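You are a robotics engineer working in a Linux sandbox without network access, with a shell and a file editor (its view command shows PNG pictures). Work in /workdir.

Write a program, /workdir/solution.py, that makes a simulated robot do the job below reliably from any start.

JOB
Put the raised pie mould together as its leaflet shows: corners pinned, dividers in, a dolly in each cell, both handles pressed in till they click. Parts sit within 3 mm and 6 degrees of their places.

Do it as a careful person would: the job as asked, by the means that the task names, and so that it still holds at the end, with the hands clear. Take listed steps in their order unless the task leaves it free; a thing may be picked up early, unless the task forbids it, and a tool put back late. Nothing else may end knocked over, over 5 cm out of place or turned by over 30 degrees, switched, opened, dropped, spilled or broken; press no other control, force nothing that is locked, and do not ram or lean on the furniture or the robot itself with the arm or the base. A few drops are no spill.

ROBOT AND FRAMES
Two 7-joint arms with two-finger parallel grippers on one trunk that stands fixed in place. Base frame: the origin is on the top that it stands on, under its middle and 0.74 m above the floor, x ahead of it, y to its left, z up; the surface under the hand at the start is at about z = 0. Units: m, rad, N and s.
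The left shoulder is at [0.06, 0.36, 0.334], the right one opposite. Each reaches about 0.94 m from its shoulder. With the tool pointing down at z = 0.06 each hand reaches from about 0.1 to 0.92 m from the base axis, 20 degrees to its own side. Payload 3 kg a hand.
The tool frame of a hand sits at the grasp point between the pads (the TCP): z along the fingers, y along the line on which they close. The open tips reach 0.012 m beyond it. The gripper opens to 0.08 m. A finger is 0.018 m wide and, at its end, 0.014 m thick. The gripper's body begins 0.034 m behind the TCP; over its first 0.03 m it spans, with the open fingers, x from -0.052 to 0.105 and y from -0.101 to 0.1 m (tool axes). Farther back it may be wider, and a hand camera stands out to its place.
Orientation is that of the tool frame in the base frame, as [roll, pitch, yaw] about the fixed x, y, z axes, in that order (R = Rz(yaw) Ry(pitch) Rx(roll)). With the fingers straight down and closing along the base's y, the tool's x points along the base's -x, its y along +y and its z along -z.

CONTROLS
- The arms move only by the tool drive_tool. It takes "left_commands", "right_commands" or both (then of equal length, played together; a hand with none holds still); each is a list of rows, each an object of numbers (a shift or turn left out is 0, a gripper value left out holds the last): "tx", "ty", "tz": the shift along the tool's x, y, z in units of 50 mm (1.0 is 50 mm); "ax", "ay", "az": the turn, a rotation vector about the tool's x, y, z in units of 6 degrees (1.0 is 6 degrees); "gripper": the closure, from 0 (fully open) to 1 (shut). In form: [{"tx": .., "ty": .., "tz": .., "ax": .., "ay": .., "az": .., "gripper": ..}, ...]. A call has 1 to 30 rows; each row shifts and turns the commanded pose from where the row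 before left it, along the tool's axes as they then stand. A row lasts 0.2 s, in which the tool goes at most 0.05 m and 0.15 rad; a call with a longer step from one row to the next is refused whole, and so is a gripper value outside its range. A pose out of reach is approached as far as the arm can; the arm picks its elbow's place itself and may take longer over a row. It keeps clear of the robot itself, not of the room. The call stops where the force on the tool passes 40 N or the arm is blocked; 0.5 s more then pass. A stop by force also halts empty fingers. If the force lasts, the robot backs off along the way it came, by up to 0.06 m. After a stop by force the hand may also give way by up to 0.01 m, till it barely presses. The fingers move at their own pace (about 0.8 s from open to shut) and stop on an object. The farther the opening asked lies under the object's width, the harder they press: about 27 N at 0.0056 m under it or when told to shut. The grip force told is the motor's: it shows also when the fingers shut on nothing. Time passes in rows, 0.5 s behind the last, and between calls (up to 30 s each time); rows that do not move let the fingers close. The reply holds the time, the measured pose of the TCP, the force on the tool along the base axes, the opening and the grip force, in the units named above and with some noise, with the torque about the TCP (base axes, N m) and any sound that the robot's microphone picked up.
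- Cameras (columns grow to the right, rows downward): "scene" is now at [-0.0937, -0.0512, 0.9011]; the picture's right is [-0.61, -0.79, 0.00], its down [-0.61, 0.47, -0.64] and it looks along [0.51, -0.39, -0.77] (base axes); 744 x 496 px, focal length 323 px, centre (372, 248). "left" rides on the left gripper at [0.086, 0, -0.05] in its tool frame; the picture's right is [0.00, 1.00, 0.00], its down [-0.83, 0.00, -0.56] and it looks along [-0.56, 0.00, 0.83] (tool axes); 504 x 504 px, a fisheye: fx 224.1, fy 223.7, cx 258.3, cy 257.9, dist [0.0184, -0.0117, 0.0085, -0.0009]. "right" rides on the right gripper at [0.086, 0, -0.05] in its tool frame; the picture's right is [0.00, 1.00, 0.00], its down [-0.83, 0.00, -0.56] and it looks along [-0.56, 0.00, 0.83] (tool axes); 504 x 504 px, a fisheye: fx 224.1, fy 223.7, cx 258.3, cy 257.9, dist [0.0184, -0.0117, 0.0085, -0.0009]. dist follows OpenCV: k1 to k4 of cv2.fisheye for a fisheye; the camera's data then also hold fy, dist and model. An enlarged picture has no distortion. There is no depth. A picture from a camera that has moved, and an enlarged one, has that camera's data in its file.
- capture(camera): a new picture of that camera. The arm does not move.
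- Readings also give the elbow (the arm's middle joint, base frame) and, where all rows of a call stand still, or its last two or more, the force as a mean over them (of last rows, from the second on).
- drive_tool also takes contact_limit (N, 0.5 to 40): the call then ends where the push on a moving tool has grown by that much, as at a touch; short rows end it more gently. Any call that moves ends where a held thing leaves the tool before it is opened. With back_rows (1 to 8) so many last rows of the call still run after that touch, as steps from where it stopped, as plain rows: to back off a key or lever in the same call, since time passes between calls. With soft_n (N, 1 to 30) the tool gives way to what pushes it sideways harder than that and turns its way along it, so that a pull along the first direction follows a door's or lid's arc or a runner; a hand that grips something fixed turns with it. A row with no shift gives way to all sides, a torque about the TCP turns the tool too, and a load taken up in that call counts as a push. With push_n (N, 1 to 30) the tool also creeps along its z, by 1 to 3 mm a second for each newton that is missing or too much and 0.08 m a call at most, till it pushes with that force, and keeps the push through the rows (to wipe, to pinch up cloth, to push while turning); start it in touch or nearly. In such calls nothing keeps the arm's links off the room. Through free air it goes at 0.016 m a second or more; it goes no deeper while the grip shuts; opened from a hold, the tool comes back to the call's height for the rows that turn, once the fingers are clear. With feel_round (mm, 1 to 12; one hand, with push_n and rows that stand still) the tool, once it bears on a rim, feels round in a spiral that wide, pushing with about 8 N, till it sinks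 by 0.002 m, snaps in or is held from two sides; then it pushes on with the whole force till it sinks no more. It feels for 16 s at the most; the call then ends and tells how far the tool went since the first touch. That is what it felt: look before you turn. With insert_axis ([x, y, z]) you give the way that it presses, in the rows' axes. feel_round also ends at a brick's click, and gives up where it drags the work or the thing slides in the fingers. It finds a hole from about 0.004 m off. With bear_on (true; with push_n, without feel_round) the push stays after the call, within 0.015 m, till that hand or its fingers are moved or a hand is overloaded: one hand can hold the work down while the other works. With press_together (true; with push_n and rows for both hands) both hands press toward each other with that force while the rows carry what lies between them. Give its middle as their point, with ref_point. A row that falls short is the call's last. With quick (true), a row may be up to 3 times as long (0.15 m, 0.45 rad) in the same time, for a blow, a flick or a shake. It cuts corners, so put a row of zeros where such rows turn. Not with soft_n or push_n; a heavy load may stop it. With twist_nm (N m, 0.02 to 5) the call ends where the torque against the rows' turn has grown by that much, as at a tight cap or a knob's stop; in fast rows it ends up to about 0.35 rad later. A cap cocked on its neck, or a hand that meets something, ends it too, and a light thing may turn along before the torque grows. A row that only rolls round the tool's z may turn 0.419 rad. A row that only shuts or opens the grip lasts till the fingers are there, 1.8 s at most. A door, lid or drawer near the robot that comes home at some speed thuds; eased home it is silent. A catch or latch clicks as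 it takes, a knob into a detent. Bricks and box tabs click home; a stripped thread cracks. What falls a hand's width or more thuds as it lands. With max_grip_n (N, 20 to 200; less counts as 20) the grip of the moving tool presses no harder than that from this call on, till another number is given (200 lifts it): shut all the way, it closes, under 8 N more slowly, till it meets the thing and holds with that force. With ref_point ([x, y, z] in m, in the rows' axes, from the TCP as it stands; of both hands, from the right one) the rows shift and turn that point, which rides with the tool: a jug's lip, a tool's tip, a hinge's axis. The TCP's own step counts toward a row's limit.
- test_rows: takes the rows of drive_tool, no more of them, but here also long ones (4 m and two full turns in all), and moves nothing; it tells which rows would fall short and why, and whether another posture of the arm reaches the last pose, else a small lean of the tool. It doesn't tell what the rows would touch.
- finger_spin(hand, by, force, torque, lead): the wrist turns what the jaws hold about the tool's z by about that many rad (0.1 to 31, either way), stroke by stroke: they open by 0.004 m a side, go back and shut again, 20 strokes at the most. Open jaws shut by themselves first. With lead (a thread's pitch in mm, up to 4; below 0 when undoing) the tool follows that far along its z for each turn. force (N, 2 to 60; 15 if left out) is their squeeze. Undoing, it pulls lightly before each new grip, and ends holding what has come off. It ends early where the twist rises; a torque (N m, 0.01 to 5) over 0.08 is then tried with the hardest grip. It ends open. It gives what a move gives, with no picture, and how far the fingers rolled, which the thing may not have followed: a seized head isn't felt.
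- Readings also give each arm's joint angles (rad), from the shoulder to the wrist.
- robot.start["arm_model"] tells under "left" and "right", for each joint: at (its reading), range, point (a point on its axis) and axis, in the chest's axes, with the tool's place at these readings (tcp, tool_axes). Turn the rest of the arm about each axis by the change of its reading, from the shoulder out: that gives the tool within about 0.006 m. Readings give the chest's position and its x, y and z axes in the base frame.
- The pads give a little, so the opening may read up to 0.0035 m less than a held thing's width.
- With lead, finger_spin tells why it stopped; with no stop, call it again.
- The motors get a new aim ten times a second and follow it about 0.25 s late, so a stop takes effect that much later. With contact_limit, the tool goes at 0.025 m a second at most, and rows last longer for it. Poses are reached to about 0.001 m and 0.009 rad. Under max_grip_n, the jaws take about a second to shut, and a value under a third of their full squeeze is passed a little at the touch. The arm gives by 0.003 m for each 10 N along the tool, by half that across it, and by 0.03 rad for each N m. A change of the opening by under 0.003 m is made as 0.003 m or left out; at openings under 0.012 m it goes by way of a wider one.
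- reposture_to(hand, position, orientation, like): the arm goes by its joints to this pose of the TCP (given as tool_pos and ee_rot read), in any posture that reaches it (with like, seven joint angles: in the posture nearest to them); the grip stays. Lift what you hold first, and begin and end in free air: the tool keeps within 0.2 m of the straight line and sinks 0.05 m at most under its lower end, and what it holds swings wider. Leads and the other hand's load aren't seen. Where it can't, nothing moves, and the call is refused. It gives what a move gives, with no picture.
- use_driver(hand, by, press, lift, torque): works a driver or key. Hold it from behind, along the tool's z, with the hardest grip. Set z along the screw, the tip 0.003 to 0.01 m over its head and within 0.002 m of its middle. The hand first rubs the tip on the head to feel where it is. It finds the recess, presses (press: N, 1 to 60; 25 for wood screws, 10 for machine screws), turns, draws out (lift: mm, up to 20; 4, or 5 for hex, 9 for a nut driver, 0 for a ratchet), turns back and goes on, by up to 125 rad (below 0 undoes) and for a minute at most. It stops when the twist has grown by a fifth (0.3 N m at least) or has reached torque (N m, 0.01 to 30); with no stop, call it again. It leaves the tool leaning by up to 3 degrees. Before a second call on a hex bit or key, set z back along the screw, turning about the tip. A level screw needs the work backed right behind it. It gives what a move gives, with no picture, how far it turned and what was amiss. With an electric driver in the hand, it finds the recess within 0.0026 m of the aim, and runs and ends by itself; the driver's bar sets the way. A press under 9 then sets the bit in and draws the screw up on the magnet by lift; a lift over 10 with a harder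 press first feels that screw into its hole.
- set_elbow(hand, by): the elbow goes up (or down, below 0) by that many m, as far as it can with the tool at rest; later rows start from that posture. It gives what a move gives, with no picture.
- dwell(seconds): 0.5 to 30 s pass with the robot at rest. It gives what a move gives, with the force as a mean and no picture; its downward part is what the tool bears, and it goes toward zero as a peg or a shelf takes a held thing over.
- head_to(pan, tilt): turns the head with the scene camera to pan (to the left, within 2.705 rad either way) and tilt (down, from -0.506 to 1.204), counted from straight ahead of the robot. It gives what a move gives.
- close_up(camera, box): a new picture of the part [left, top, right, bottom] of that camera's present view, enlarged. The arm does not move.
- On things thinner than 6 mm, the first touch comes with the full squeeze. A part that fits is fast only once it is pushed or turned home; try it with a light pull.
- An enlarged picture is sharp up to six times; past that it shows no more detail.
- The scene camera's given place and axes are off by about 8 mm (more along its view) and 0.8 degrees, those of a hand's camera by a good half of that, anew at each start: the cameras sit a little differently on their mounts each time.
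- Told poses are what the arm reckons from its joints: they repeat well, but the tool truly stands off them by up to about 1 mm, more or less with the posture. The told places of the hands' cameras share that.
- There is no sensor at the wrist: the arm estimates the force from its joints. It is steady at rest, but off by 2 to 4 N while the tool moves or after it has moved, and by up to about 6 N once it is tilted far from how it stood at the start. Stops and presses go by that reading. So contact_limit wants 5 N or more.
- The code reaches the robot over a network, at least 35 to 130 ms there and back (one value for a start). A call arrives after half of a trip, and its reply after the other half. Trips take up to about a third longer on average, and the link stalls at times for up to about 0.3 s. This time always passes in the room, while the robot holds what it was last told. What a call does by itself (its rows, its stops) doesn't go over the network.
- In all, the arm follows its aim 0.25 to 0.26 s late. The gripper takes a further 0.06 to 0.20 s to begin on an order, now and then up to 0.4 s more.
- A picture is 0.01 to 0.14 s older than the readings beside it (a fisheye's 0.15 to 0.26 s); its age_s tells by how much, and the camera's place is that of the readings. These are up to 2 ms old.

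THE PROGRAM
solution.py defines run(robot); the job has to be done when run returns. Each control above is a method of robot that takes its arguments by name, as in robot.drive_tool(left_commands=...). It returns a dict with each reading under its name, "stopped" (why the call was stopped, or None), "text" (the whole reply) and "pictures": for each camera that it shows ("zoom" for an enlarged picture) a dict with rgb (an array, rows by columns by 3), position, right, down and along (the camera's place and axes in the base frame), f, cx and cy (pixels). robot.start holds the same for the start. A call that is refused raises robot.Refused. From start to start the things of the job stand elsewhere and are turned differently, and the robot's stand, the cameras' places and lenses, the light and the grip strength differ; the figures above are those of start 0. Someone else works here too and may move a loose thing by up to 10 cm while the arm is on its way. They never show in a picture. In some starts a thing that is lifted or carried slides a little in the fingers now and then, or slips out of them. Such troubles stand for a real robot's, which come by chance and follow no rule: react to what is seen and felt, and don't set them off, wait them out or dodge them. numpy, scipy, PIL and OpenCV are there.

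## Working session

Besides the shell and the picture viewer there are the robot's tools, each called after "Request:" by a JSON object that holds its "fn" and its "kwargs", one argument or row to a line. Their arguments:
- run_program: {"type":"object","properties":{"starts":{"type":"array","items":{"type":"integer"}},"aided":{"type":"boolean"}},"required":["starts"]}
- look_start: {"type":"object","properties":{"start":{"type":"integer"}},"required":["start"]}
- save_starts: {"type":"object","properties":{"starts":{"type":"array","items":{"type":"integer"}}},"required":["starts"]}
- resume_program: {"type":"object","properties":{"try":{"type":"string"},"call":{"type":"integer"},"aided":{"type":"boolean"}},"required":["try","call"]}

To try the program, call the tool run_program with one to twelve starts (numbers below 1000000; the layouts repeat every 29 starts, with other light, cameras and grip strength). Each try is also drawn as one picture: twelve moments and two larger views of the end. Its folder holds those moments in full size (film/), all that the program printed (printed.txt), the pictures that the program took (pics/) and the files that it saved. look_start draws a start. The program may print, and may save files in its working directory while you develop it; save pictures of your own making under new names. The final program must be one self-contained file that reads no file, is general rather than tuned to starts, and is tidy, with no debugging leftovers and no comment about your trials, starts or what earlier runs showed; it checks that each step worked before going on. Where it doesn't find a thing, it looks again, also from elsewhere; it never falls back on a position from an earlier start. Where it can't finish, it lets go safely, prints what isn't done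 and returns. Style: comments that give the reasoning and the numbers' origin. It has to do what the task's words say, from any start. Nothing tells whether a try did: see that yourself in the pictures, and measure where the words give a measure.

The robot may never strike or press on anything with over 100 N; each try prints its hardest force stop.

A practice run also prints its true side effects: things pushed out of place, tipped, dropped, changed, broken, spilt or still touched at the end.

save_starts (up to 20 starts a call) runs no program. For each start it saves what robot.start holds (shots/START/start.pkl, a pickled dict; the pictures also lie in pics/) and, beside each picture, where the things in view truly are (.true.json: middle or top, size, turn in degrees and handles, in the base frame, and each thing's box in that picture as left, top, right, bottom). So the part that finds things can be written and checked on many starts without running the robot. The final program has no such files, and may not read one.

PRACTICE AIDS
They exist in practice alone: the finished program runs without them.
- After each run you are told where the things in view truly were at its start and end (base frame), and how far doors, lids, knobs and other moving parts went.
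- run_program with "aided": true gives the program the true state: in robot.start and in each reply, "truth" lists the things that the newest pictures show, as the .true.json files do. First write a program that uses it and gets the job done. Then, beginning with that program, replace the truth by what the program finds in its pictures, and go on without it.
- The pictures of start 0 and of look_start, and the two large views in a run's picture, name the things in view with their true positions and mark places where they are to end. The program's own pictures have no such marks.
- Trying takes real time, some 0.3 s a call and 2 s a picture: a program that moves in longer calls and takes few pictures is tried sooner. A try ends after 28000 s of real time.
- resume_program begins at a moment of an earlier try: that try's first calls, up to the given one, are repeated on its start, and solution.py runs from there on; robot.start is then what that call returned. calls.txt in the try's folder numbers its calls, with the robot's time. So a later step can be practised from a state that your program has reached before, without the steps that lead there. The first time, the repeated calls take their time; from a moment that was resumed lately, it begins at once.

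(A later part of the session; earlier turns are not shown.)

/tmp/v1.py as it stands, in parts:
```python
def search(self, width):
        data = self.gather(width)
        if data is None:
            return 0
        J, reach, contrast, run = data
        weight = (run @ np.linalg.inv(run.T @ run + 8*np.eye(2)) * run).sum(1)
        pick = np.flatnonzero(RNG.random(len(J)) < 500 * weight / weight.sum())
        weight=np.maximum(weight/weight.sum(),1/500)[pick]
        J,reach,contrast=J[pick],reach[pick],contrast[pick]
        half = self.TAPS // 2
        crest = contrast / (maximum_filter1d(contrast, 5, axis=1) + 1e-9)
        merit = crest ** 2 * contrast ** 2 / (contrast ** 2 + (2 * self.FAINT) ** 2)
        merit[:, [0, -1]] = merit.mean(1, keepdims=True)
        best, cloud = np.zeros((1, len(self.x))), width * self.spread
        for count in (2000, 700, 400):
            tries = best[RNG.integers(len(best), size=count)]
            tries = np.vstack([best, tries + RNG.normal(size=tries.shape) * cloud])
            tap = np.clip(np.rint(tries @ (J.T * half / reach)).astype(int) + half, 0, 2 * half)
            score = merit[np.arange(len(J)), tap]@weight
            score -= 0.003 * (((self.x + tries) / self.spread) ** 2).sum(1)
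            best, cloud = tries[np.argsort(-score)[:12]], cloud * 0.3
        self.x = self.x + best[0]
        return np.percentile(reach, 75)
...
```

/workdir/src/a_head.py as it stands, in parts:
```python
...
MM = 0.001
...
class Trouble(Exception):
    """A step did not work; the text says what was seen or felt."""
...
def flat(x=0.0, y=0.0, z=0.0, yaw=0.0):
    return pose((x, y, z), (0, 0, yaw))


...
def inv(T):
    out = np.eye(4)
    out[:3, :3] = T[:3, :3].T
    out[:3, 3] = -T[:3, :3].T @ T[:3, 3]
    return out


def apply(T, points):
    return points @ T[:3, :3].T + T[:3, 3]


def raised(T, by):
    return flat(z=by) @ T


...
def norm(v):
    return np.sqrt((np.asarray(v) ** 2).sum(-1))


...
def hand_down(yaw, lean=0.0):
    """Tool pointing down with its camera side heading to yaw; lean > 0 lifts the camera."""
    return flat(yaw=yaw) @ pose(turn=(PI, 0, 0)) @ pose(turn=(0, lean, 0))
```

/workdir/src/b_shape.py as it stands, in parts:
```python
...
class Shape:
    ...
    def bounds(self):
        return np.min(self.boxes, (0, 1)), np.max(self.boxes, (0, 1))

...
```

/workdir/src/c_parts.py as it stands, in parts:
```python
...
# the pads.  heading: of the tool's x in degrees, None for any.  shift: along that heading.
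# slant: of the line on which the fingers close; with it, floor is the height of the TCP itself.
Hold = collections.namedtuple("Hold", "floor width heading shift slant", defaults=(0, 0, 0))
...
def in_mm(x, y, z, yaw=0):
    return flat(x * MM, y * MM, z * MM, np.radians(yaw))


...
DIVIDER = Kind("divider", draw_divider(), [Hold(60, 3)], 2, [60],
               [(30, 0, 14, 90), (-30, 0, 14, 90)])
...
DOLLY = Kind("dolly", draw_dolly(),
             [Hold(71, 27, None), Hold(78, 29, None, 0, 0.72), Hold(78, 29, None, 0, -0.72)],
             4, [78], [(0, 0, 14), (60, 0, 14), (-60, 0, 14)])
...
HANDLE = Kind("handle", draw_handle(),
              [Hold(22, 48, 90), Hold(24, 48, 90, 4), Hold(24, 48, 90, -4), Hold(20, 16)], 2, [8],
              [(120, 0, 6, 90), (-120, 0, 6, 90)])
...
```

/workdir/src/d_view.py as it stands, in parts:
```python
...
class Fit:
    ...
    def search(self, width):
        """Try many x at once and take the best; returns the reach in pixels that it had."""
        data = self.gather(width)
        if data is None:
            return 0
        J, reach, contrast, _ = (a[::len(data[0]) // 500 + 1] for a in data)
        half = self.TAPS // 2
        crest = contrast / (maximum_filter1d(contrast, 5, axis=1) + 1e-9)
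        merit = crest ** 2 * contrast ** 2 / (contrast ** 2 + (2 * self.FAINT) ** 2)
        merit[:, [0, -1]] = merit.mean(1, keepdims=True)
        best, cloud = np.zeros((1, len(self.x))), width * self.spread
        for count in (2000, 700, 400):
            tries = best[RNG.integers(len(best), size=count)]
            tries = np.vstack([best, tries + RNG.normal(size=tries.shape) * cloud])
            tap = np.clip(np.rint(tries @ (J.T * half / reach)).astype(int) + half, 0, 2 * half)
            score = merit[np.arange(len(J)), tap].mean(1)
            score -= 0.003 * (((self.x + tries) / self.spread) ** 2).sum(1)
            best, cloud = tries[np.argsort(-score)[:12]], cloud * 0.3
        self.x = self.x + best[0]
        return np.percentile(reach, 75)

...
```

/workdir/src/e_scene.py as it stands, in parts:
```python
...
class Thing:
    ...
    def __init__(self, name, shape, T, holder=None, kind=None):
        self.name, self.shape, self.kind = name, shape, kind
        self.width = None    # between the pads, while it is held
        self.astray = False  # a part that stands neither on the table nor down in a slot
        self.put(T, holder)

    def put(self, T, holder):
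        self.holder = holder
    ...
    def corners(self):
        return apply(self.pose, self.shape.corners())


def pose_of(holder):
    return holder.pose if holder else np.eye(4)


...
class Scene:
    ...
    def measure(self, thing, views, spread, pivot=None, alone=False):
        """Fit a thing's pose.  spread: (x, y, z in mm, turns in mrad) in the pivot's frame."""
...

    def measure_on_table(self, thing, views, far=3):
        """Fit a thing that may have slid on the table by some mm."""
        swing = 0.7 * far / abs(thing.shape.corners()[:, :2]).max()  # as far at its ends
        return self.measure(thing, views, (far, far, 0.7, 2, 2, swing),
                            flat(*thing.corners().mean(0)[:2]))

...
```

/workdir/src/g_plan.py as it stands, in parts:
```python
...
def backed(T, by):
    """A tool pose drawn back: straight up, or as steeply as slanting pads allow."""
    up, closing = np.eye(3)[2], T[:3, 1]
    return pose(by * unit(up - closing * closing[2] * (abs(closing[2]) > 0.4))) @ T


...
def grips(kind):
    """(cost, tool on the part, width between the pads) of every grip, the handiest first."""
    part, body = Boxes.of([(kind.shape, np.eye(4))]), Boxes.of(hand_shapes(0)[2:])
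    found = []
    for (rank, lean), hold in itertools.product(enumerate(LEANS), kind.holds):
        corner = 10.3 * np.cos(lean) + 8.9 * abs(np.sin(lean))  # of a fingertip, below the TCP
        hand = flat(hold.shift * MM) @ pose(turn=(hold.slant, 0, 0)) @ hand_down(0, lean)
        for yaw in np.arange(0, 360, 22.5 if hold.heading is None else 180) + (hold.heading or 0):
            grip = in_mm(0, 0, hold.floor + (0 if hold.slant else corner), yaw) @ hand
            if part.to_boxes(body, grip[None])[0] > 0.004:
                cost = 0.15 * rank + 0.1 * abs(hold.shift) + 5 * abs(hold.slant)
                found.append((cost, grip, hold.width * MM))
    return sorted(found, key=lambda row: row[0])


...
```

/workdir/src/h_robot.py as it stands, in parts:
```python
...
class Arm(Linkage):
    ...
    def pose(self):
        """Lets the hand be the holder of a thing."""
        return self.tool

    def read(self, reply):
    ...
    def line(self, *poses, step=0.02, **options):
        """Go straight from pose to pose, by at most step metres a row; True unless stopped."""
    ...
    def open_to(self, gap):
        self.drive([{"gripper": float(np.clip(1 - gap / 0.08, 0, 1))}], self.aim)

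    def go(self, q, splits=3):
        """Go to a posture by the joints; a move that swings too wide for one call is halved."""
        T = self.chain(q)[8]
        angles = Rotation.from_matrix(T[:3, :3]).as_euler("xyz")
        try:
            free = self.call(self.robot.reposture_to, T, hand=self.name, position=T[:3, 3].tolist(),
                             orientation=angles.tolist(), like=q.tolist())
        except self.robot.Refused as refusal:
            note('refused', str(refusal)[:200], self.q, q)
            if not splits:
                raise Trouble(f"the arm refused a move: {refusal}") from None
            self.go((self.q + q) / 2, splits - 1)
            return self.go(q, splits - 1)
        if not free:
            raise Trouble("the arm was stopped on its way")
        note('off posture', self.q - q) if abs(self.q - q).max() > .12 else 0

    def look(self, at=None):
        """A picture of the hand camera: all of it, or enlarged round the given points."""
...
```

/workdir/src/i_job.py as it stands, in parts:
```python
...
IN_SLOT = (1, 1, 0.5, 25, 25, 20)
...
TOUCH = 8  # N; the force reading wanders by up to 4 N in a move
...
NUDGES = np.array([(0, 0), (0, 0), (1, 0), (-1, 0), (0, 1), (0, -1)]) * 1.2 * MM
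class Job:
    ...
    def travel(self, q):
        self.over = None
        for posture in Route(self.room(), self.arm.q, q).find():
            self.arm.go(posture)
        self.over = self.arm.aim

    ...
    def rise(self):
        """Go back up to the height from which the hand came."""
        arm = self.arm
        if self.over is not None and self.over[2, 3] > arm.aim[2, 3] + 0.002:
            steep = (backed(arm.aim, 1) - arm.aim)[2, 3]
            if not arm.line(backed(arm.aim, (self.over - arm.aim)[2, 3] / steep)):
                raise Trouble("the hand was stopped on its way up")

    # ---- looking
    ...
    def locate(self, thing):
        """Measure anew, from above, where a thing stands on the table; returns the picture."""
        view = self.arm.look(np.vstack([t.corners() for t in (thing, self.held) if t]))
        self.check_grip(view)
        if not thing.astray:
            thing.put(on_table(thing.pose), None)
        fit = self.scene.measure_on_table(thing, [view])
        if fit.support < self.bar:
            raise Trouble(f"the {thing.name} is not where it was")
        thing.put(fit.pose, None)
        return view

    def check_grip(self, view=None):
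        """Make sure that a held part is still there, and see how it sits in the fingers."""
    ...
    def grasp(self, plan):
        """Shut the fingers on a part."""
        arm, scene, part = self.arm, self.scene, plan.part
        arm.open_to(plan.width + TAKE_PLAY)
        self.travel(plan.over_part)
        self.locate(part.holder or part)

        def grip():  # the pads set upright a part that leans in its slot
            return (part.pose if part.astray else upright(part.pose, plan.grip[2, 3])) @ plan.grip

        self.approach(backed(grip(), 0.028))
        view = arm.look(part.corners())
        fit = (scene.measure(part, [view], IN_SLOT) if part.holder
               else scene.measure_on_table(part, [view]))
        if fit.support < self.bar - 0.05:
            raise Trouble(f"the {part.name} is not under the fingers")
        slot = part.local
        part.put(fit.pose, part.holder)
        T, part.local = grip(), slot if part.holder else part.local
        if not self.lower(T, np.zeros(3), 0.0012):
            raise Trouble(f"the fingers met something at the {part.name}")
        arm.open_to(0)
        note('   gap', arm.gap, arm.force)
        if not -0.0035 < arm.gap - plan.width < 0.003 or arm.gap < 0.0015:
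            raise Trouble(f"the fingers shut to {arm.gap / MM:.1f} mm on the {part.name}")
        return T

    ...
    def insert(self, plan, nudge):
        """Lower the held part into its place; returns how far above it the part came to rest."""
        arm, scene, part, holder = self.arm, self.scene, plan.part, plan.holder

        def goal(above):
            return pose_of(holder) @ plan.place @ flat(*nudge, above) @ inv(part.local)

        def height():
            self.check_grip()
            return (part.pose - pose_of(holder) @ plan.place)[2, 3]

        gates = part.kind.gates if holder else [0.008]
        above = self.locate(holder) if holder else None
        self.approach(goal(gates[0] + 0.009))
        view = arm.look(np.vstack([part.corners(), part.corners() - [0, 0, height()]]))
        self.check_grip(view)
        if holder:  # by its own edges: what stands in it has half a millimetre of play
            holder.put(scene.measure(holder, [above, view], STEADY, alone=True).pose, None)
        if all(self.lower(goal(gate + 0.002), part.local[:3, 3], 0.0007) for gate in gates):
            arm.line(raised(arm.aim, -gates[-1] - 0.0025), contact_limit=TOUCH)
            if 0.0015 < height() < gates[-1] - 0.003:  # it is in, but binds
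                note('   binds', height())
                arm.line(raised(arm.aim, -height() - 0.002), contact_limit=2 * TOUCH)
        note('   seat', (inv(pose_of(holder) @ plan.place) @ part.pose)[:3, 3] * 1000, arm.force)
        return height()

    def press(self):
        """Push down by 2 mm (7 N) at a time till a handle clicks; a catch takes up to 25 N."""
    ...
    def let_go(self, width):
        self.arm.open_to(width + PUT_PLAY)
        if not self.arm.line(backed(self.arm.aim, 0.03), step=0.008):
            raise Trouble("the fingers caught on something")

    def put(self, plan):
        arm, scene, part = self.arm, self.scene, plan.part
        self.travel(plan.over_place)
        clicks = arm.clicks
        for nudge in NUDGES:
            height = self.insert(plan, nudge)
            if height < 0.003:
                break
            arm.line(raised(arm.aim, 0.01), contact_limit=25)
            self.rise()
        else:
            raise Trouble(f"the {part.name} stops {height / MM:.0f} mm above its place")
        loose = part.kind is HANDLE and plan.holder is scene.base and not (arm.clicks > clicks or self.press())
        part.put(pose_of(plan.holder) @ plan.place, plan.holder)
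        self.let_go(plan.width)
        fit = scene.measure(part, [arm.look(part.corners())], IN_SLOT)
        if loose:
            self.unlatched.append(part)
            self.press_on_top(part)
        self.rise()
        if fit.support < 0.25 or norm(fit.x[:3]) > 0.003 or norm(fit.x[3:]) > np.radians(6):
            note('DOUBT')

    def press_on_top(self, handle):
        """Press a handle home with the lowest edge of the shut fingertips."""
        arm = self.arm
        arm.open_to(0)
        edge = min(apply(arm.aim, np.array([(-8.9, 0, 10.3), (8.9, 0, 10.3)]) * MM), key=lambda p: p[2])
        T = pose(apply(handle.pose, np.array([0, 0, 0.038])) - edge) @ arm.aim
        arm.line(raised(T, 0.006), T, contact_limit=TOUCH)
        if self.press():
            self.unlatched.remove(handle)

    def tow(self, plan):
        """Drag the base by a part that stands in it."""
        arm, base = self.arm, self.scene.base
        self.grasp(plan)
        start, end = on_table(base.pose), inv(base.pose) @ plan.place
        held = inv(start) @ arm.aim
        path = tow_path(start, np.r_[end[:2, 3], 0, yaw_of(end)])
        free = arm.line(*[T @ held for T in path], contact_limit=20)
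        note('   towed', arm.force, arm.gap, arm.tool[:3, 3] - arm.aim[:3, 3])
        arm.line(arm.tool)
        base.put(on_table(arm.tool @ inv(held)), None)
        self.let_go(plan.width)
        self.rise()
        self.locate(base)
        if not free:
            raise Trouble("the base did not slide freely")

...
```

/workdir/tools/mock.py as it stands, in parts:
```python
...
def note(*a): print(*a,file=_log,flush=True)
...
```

```bash
cd /workdir && sed 's/for count in (2000, 700, 400):/for count in (2000, 800, 600, 400, 400):/; s/cloud \* 0.3/cloud * 0.5/; s/\[:12\]/[:16]/' /tmp/v1.py > /tmp/v2.py && sed 's/for count in (2000, 700, 400):/for count in (3000, 1500, 700, 400):/; s/cloud \* 0.3/cloud * 0.4/; s/\[:12\]/[:24]/; s/500/350/g; s/1350/1500/' /tmp/v1.py > /tmp/v3.py; export OMP_NUM_THREADS=1; python exp/f1.py /tmp/v3.py > /tmp/a.txt & python exp/f1.py /tmp/v2.py; wait; cat /tmp/a.txt
```

```text
('short wall', '') 14 min sup [0.28 0.48 0.49 0.5 ] mean 0.53 rms [0.31 0.06 0.2  0.92 4.48 0.8 ]
('short wall', 'held') 16 min sup [0.48 0.51 0.53 0.55] mean 0.61 rms [0.25 0.07 0.25 1.45 3.55 1.05]
('long wall', '') 13 min sup [0.43 0.5  0.5  0.52] mean 0.57 rms [0.21 0.14 0.22 2.82 4.3  0.35]
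('long wall', 'held') 18 min sup [0.56 0.59 0.61 0.62] mean 0.64 rms [0.26 0.17 0.25 2.85 5.79 0.67]
('divider', '') 13 min sup [0.38 0.43 0.5  0.5 ] mean 0.64 rms [0.32 0.27 0.22 4.14 4.66 3.88]
('divider', 'held') 24 min sup [0.39 0.47 0.49 0.52] mean 0.70 rms [0.29 0.12 0.25 1.5  4.18 1.92]
('handle', '') 13 min sup [0.56 0.58 0.62 0.64] mean 0.77 rms [0.21 0.24 0.15 8.5  7.31 2.78]
('handle', 'held') 30 min sup [0.35 0.35 0.37 0.39] mean 0.64 rms [0.34 0.34 0.36 9.98 5.79 3.63]
31.865103244781494
('short wall', '') 14 min sup [0.31 0.45 0.48 0.49] mean 0.54 rms [0.28 0.09 0.17 1.13 3.43 1.22]
('short wall', 'held') 16 min sup [0.49 0.49 0.51 0.54] mean 0.61 rms [0.35 0.08 0.1  1.34 4.23 1.02]
('long wall', '') 13 min sup [0.46 0.49 0.51 0.54] mean 0.57 rms [0.17 0.14 0.19 3.06 3.63 0.39]
('long wall', 'held') 18 min sup [0.56 0.59 0.6  0.61] mean 0.64 rms [0.23 0.21 0.27 3.52 4.94 0.54]
('divider', '') 13 min sup [0.48 0.5  0.54 0.56] mean 0.64 rms [0.28 0.25 0.2  3.11 3.67 3.75]
('divider', 'held') 24 min sup [0.32 0.39 0.48 0.49] mean 0.70 rms [0.31 0.16 0.27 2.21 4.34 2.35]
('handle', '') 13 min sup [0.6  0.64 0.72 0.73] mean 0.80 rms [0.21 0.21 0.15 8.1  5.26 1.92]
('handle', 'held') 30 min sup [0.36 0.41 0.42 0.43] mean 0.63 rms [0.27 0.3  0.34 7.99 6.72 3.78]
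34.365421533584595
```

```bash
cd /workdir && cat > tools/ed.py <<'E'
def sub(f,*pairs):
    f='/workdir/src/'+f if '/' not in f else f
    s=open(f).read()
    for a,b in zip(pairs[::2],pairs[1::2]):
        assert s.count(a)==1,(f,a,s.count(a))
        s=s.replace(a,b)
    open(f,'w').write(s)
def between(f,a,b,new):
    f='/workdir/src/'+f;s=open(f).read();assert s.count(a)==1,(a,s.count(a));i=s.index(a);j=s.index(b,i) if b else len(s)
    open(f,'w').write(s[:i]+new+s[j:])
E
python - <<'E'
exec(open('/workdir/tools/ed.py').read())
sub('d_view.py',"""        J, reach, contrast, _ = (a[::len(data[0]) // 500 + 1] for a in data)
""","""        # The few edges across a thin plate get as much say as the many along it.
        run = data[3]
        say = np.cumsum((run @ np.linalg.inv(run.T @ run + 8 * np.eye(2)) * run).sum(1))
        J, reach, contrast, _ = (a[np.searchsorted(say, np.linspace(0, say[-1], 400))] for a in data)
""","(2000, 700, 400)","(3000, 1500, 700, 400)","[:12]], cloud * 0.3","[:24]], cloud * 0.4")
sub('g_plan.py',"""        hand = flat(hold.shift * MM) @ pose(turn=(hold.slant, 0, 0)) @ hand_down(0, lean)
""","""        hand = (pose((hold.shift * MM, 0, 0), (hold.slant, 0, 0))
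                @ in_mm(0, 0, corner - (4 if hold.slant else 0)) @ hand_down(0, lean))
""","hold.floor + (0 if hold.slant else corner)","hold.floor")
sub('c_parts.py',"with it, floor is the height of the TCP itself.","with it, the tips go 4 mm beyond the floor.",
"Hold(78, 29, None, 0, 0.72), Hold(78, 29, None, 0, -0.72)","Hold(78, 28, None, 0, 0.72), Hold(78, 28, None, 0, -0.72)")
between('h_robot.py',"            note('refused'","        if not free:","""            note('refused', str(refusal)[:30], self.q, q)
            if splits:
                self.go((self.q + q) / 2, splits - 1)
                return self.go(q, splits - 1)
            free = self.line(T)  # so short a piece is as good as straight
""")
sub('i_job.py',"""            if not arm.line(backed(arm.aim, (self.over - arm.aim)[2, 3] / steep)):
""","""            if not arm.line(backed(arm.aim, (self.over - arm.aim)[2, 3] / steep)):
                self.check_grip()
""","""        fit = self.scene.measure_on_table(thing, [view])
        if fit.support < self.bar:
""","""        fit = self.scene.measure_on_table(thing, [view])
        if fit.support < self.bar:  # what stands in it has some play
            fit = self.scene.measure_on_table(thing, [view], alone=True)
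        if fit.support < self.bar:
""","if fit.support < self.bar - 0.05:","if fit.support < self.bar - (0.15 if part.holder else 0.05):",
"""            if 0.0015 < height() < gates[-1] - 0.003:  # it is in, but binds
""","""            # Part way in, a push takes it off the bevel; a divider would wedge between the walls.
            if 0.0015 < height() < gates[-1] - 0.003 and part.kind is not DIVIDER:
""")
between('i_job.py',"    def put(self, plan):","    def tow(self",'''    def put(self, plan):
        arm, scene, part = self.arm, self.scene, plan.part
        self.travel(plan.over_place)
        clicks, in_base = arm.clicks, plan.holder is scene.base
        for nudge in NUDGES:
            height = self.insert(plan, nudge)
            # Two thirds down its grooves, a divider slides home best by itself.
            if height < (0.02 if part.kind is DIVIDER and in_base else 0.003):
                break
            arm.line(raised(arm.aim, 0.01), contact_limit=25)
            self.rise()
        else:
            raise Trouble(f"the {part.name} stops {height / MM:.0f} mm above its place")
        part.home = not (part.kind is HANDLE and in_base) or arm.clicks > clicks or self.press()
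        part.put(pose_of(plan.holder) @ plan.place, plan.holder)
        self.let_go(plan.width)
        fit = scene.measure(part, [arm.look(part.corners())], IN_SLOT)
        seen = fit.support > 0.3 and norm(fit.x[:3]) < 0.003 and norm(fit.x[3:]) < np.radians(6)
        if in_base and not (seen and part.home and height < 0.003):
            if abs(self.press_on_top(part)) > 0.0025:
                self.lost = part
                raise Trouble(f"the {part.name} does not sit in its place")
        self.rise()

    def press_on_top(self, part):
        """Press a part down with the shut fingertips; returns how far too high it stands."""
        arm = self.arm
        arm.open_to(0)
        edges = apply(arm.aim, np.array([(-8.9, 0, 10.3), (8.9, 0, 10.3)]) * MM)
        top = apply(part.pose, part.shape.bounds()[1] * [0, 0, 1])
        T = pose(top - edges[edges[:, 2].argmin()]) @ arm.aim
        arm.line(raised(T, (arm.aim - T)[2, 3]), raised(T, -0.005), contact_limit=TOUCH)
        part.home = part.home or self.press()
        note('   patted', (arm.tool - T)[2, 3], arm.force)
        return (arm.tool - T)[2, 3]

''')
sub('e_scene.py',"def measure_on_table(self, thing, views, far=3):","def measure_on_table(self, thing, views, far=3, alone=False):",
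"flat(*thing.corners().mean(0)[:2]))","flat(*thing.corners().mean(0)[:2]), alone)",
"        self.put(T, holder)\n\n    def put","        self.home = False    # down in its place and, if a handle, clicked in\n        self.put(T, holder)\n\n    def put")
E
python tools/build.py dev
```

```text
(no output)
```

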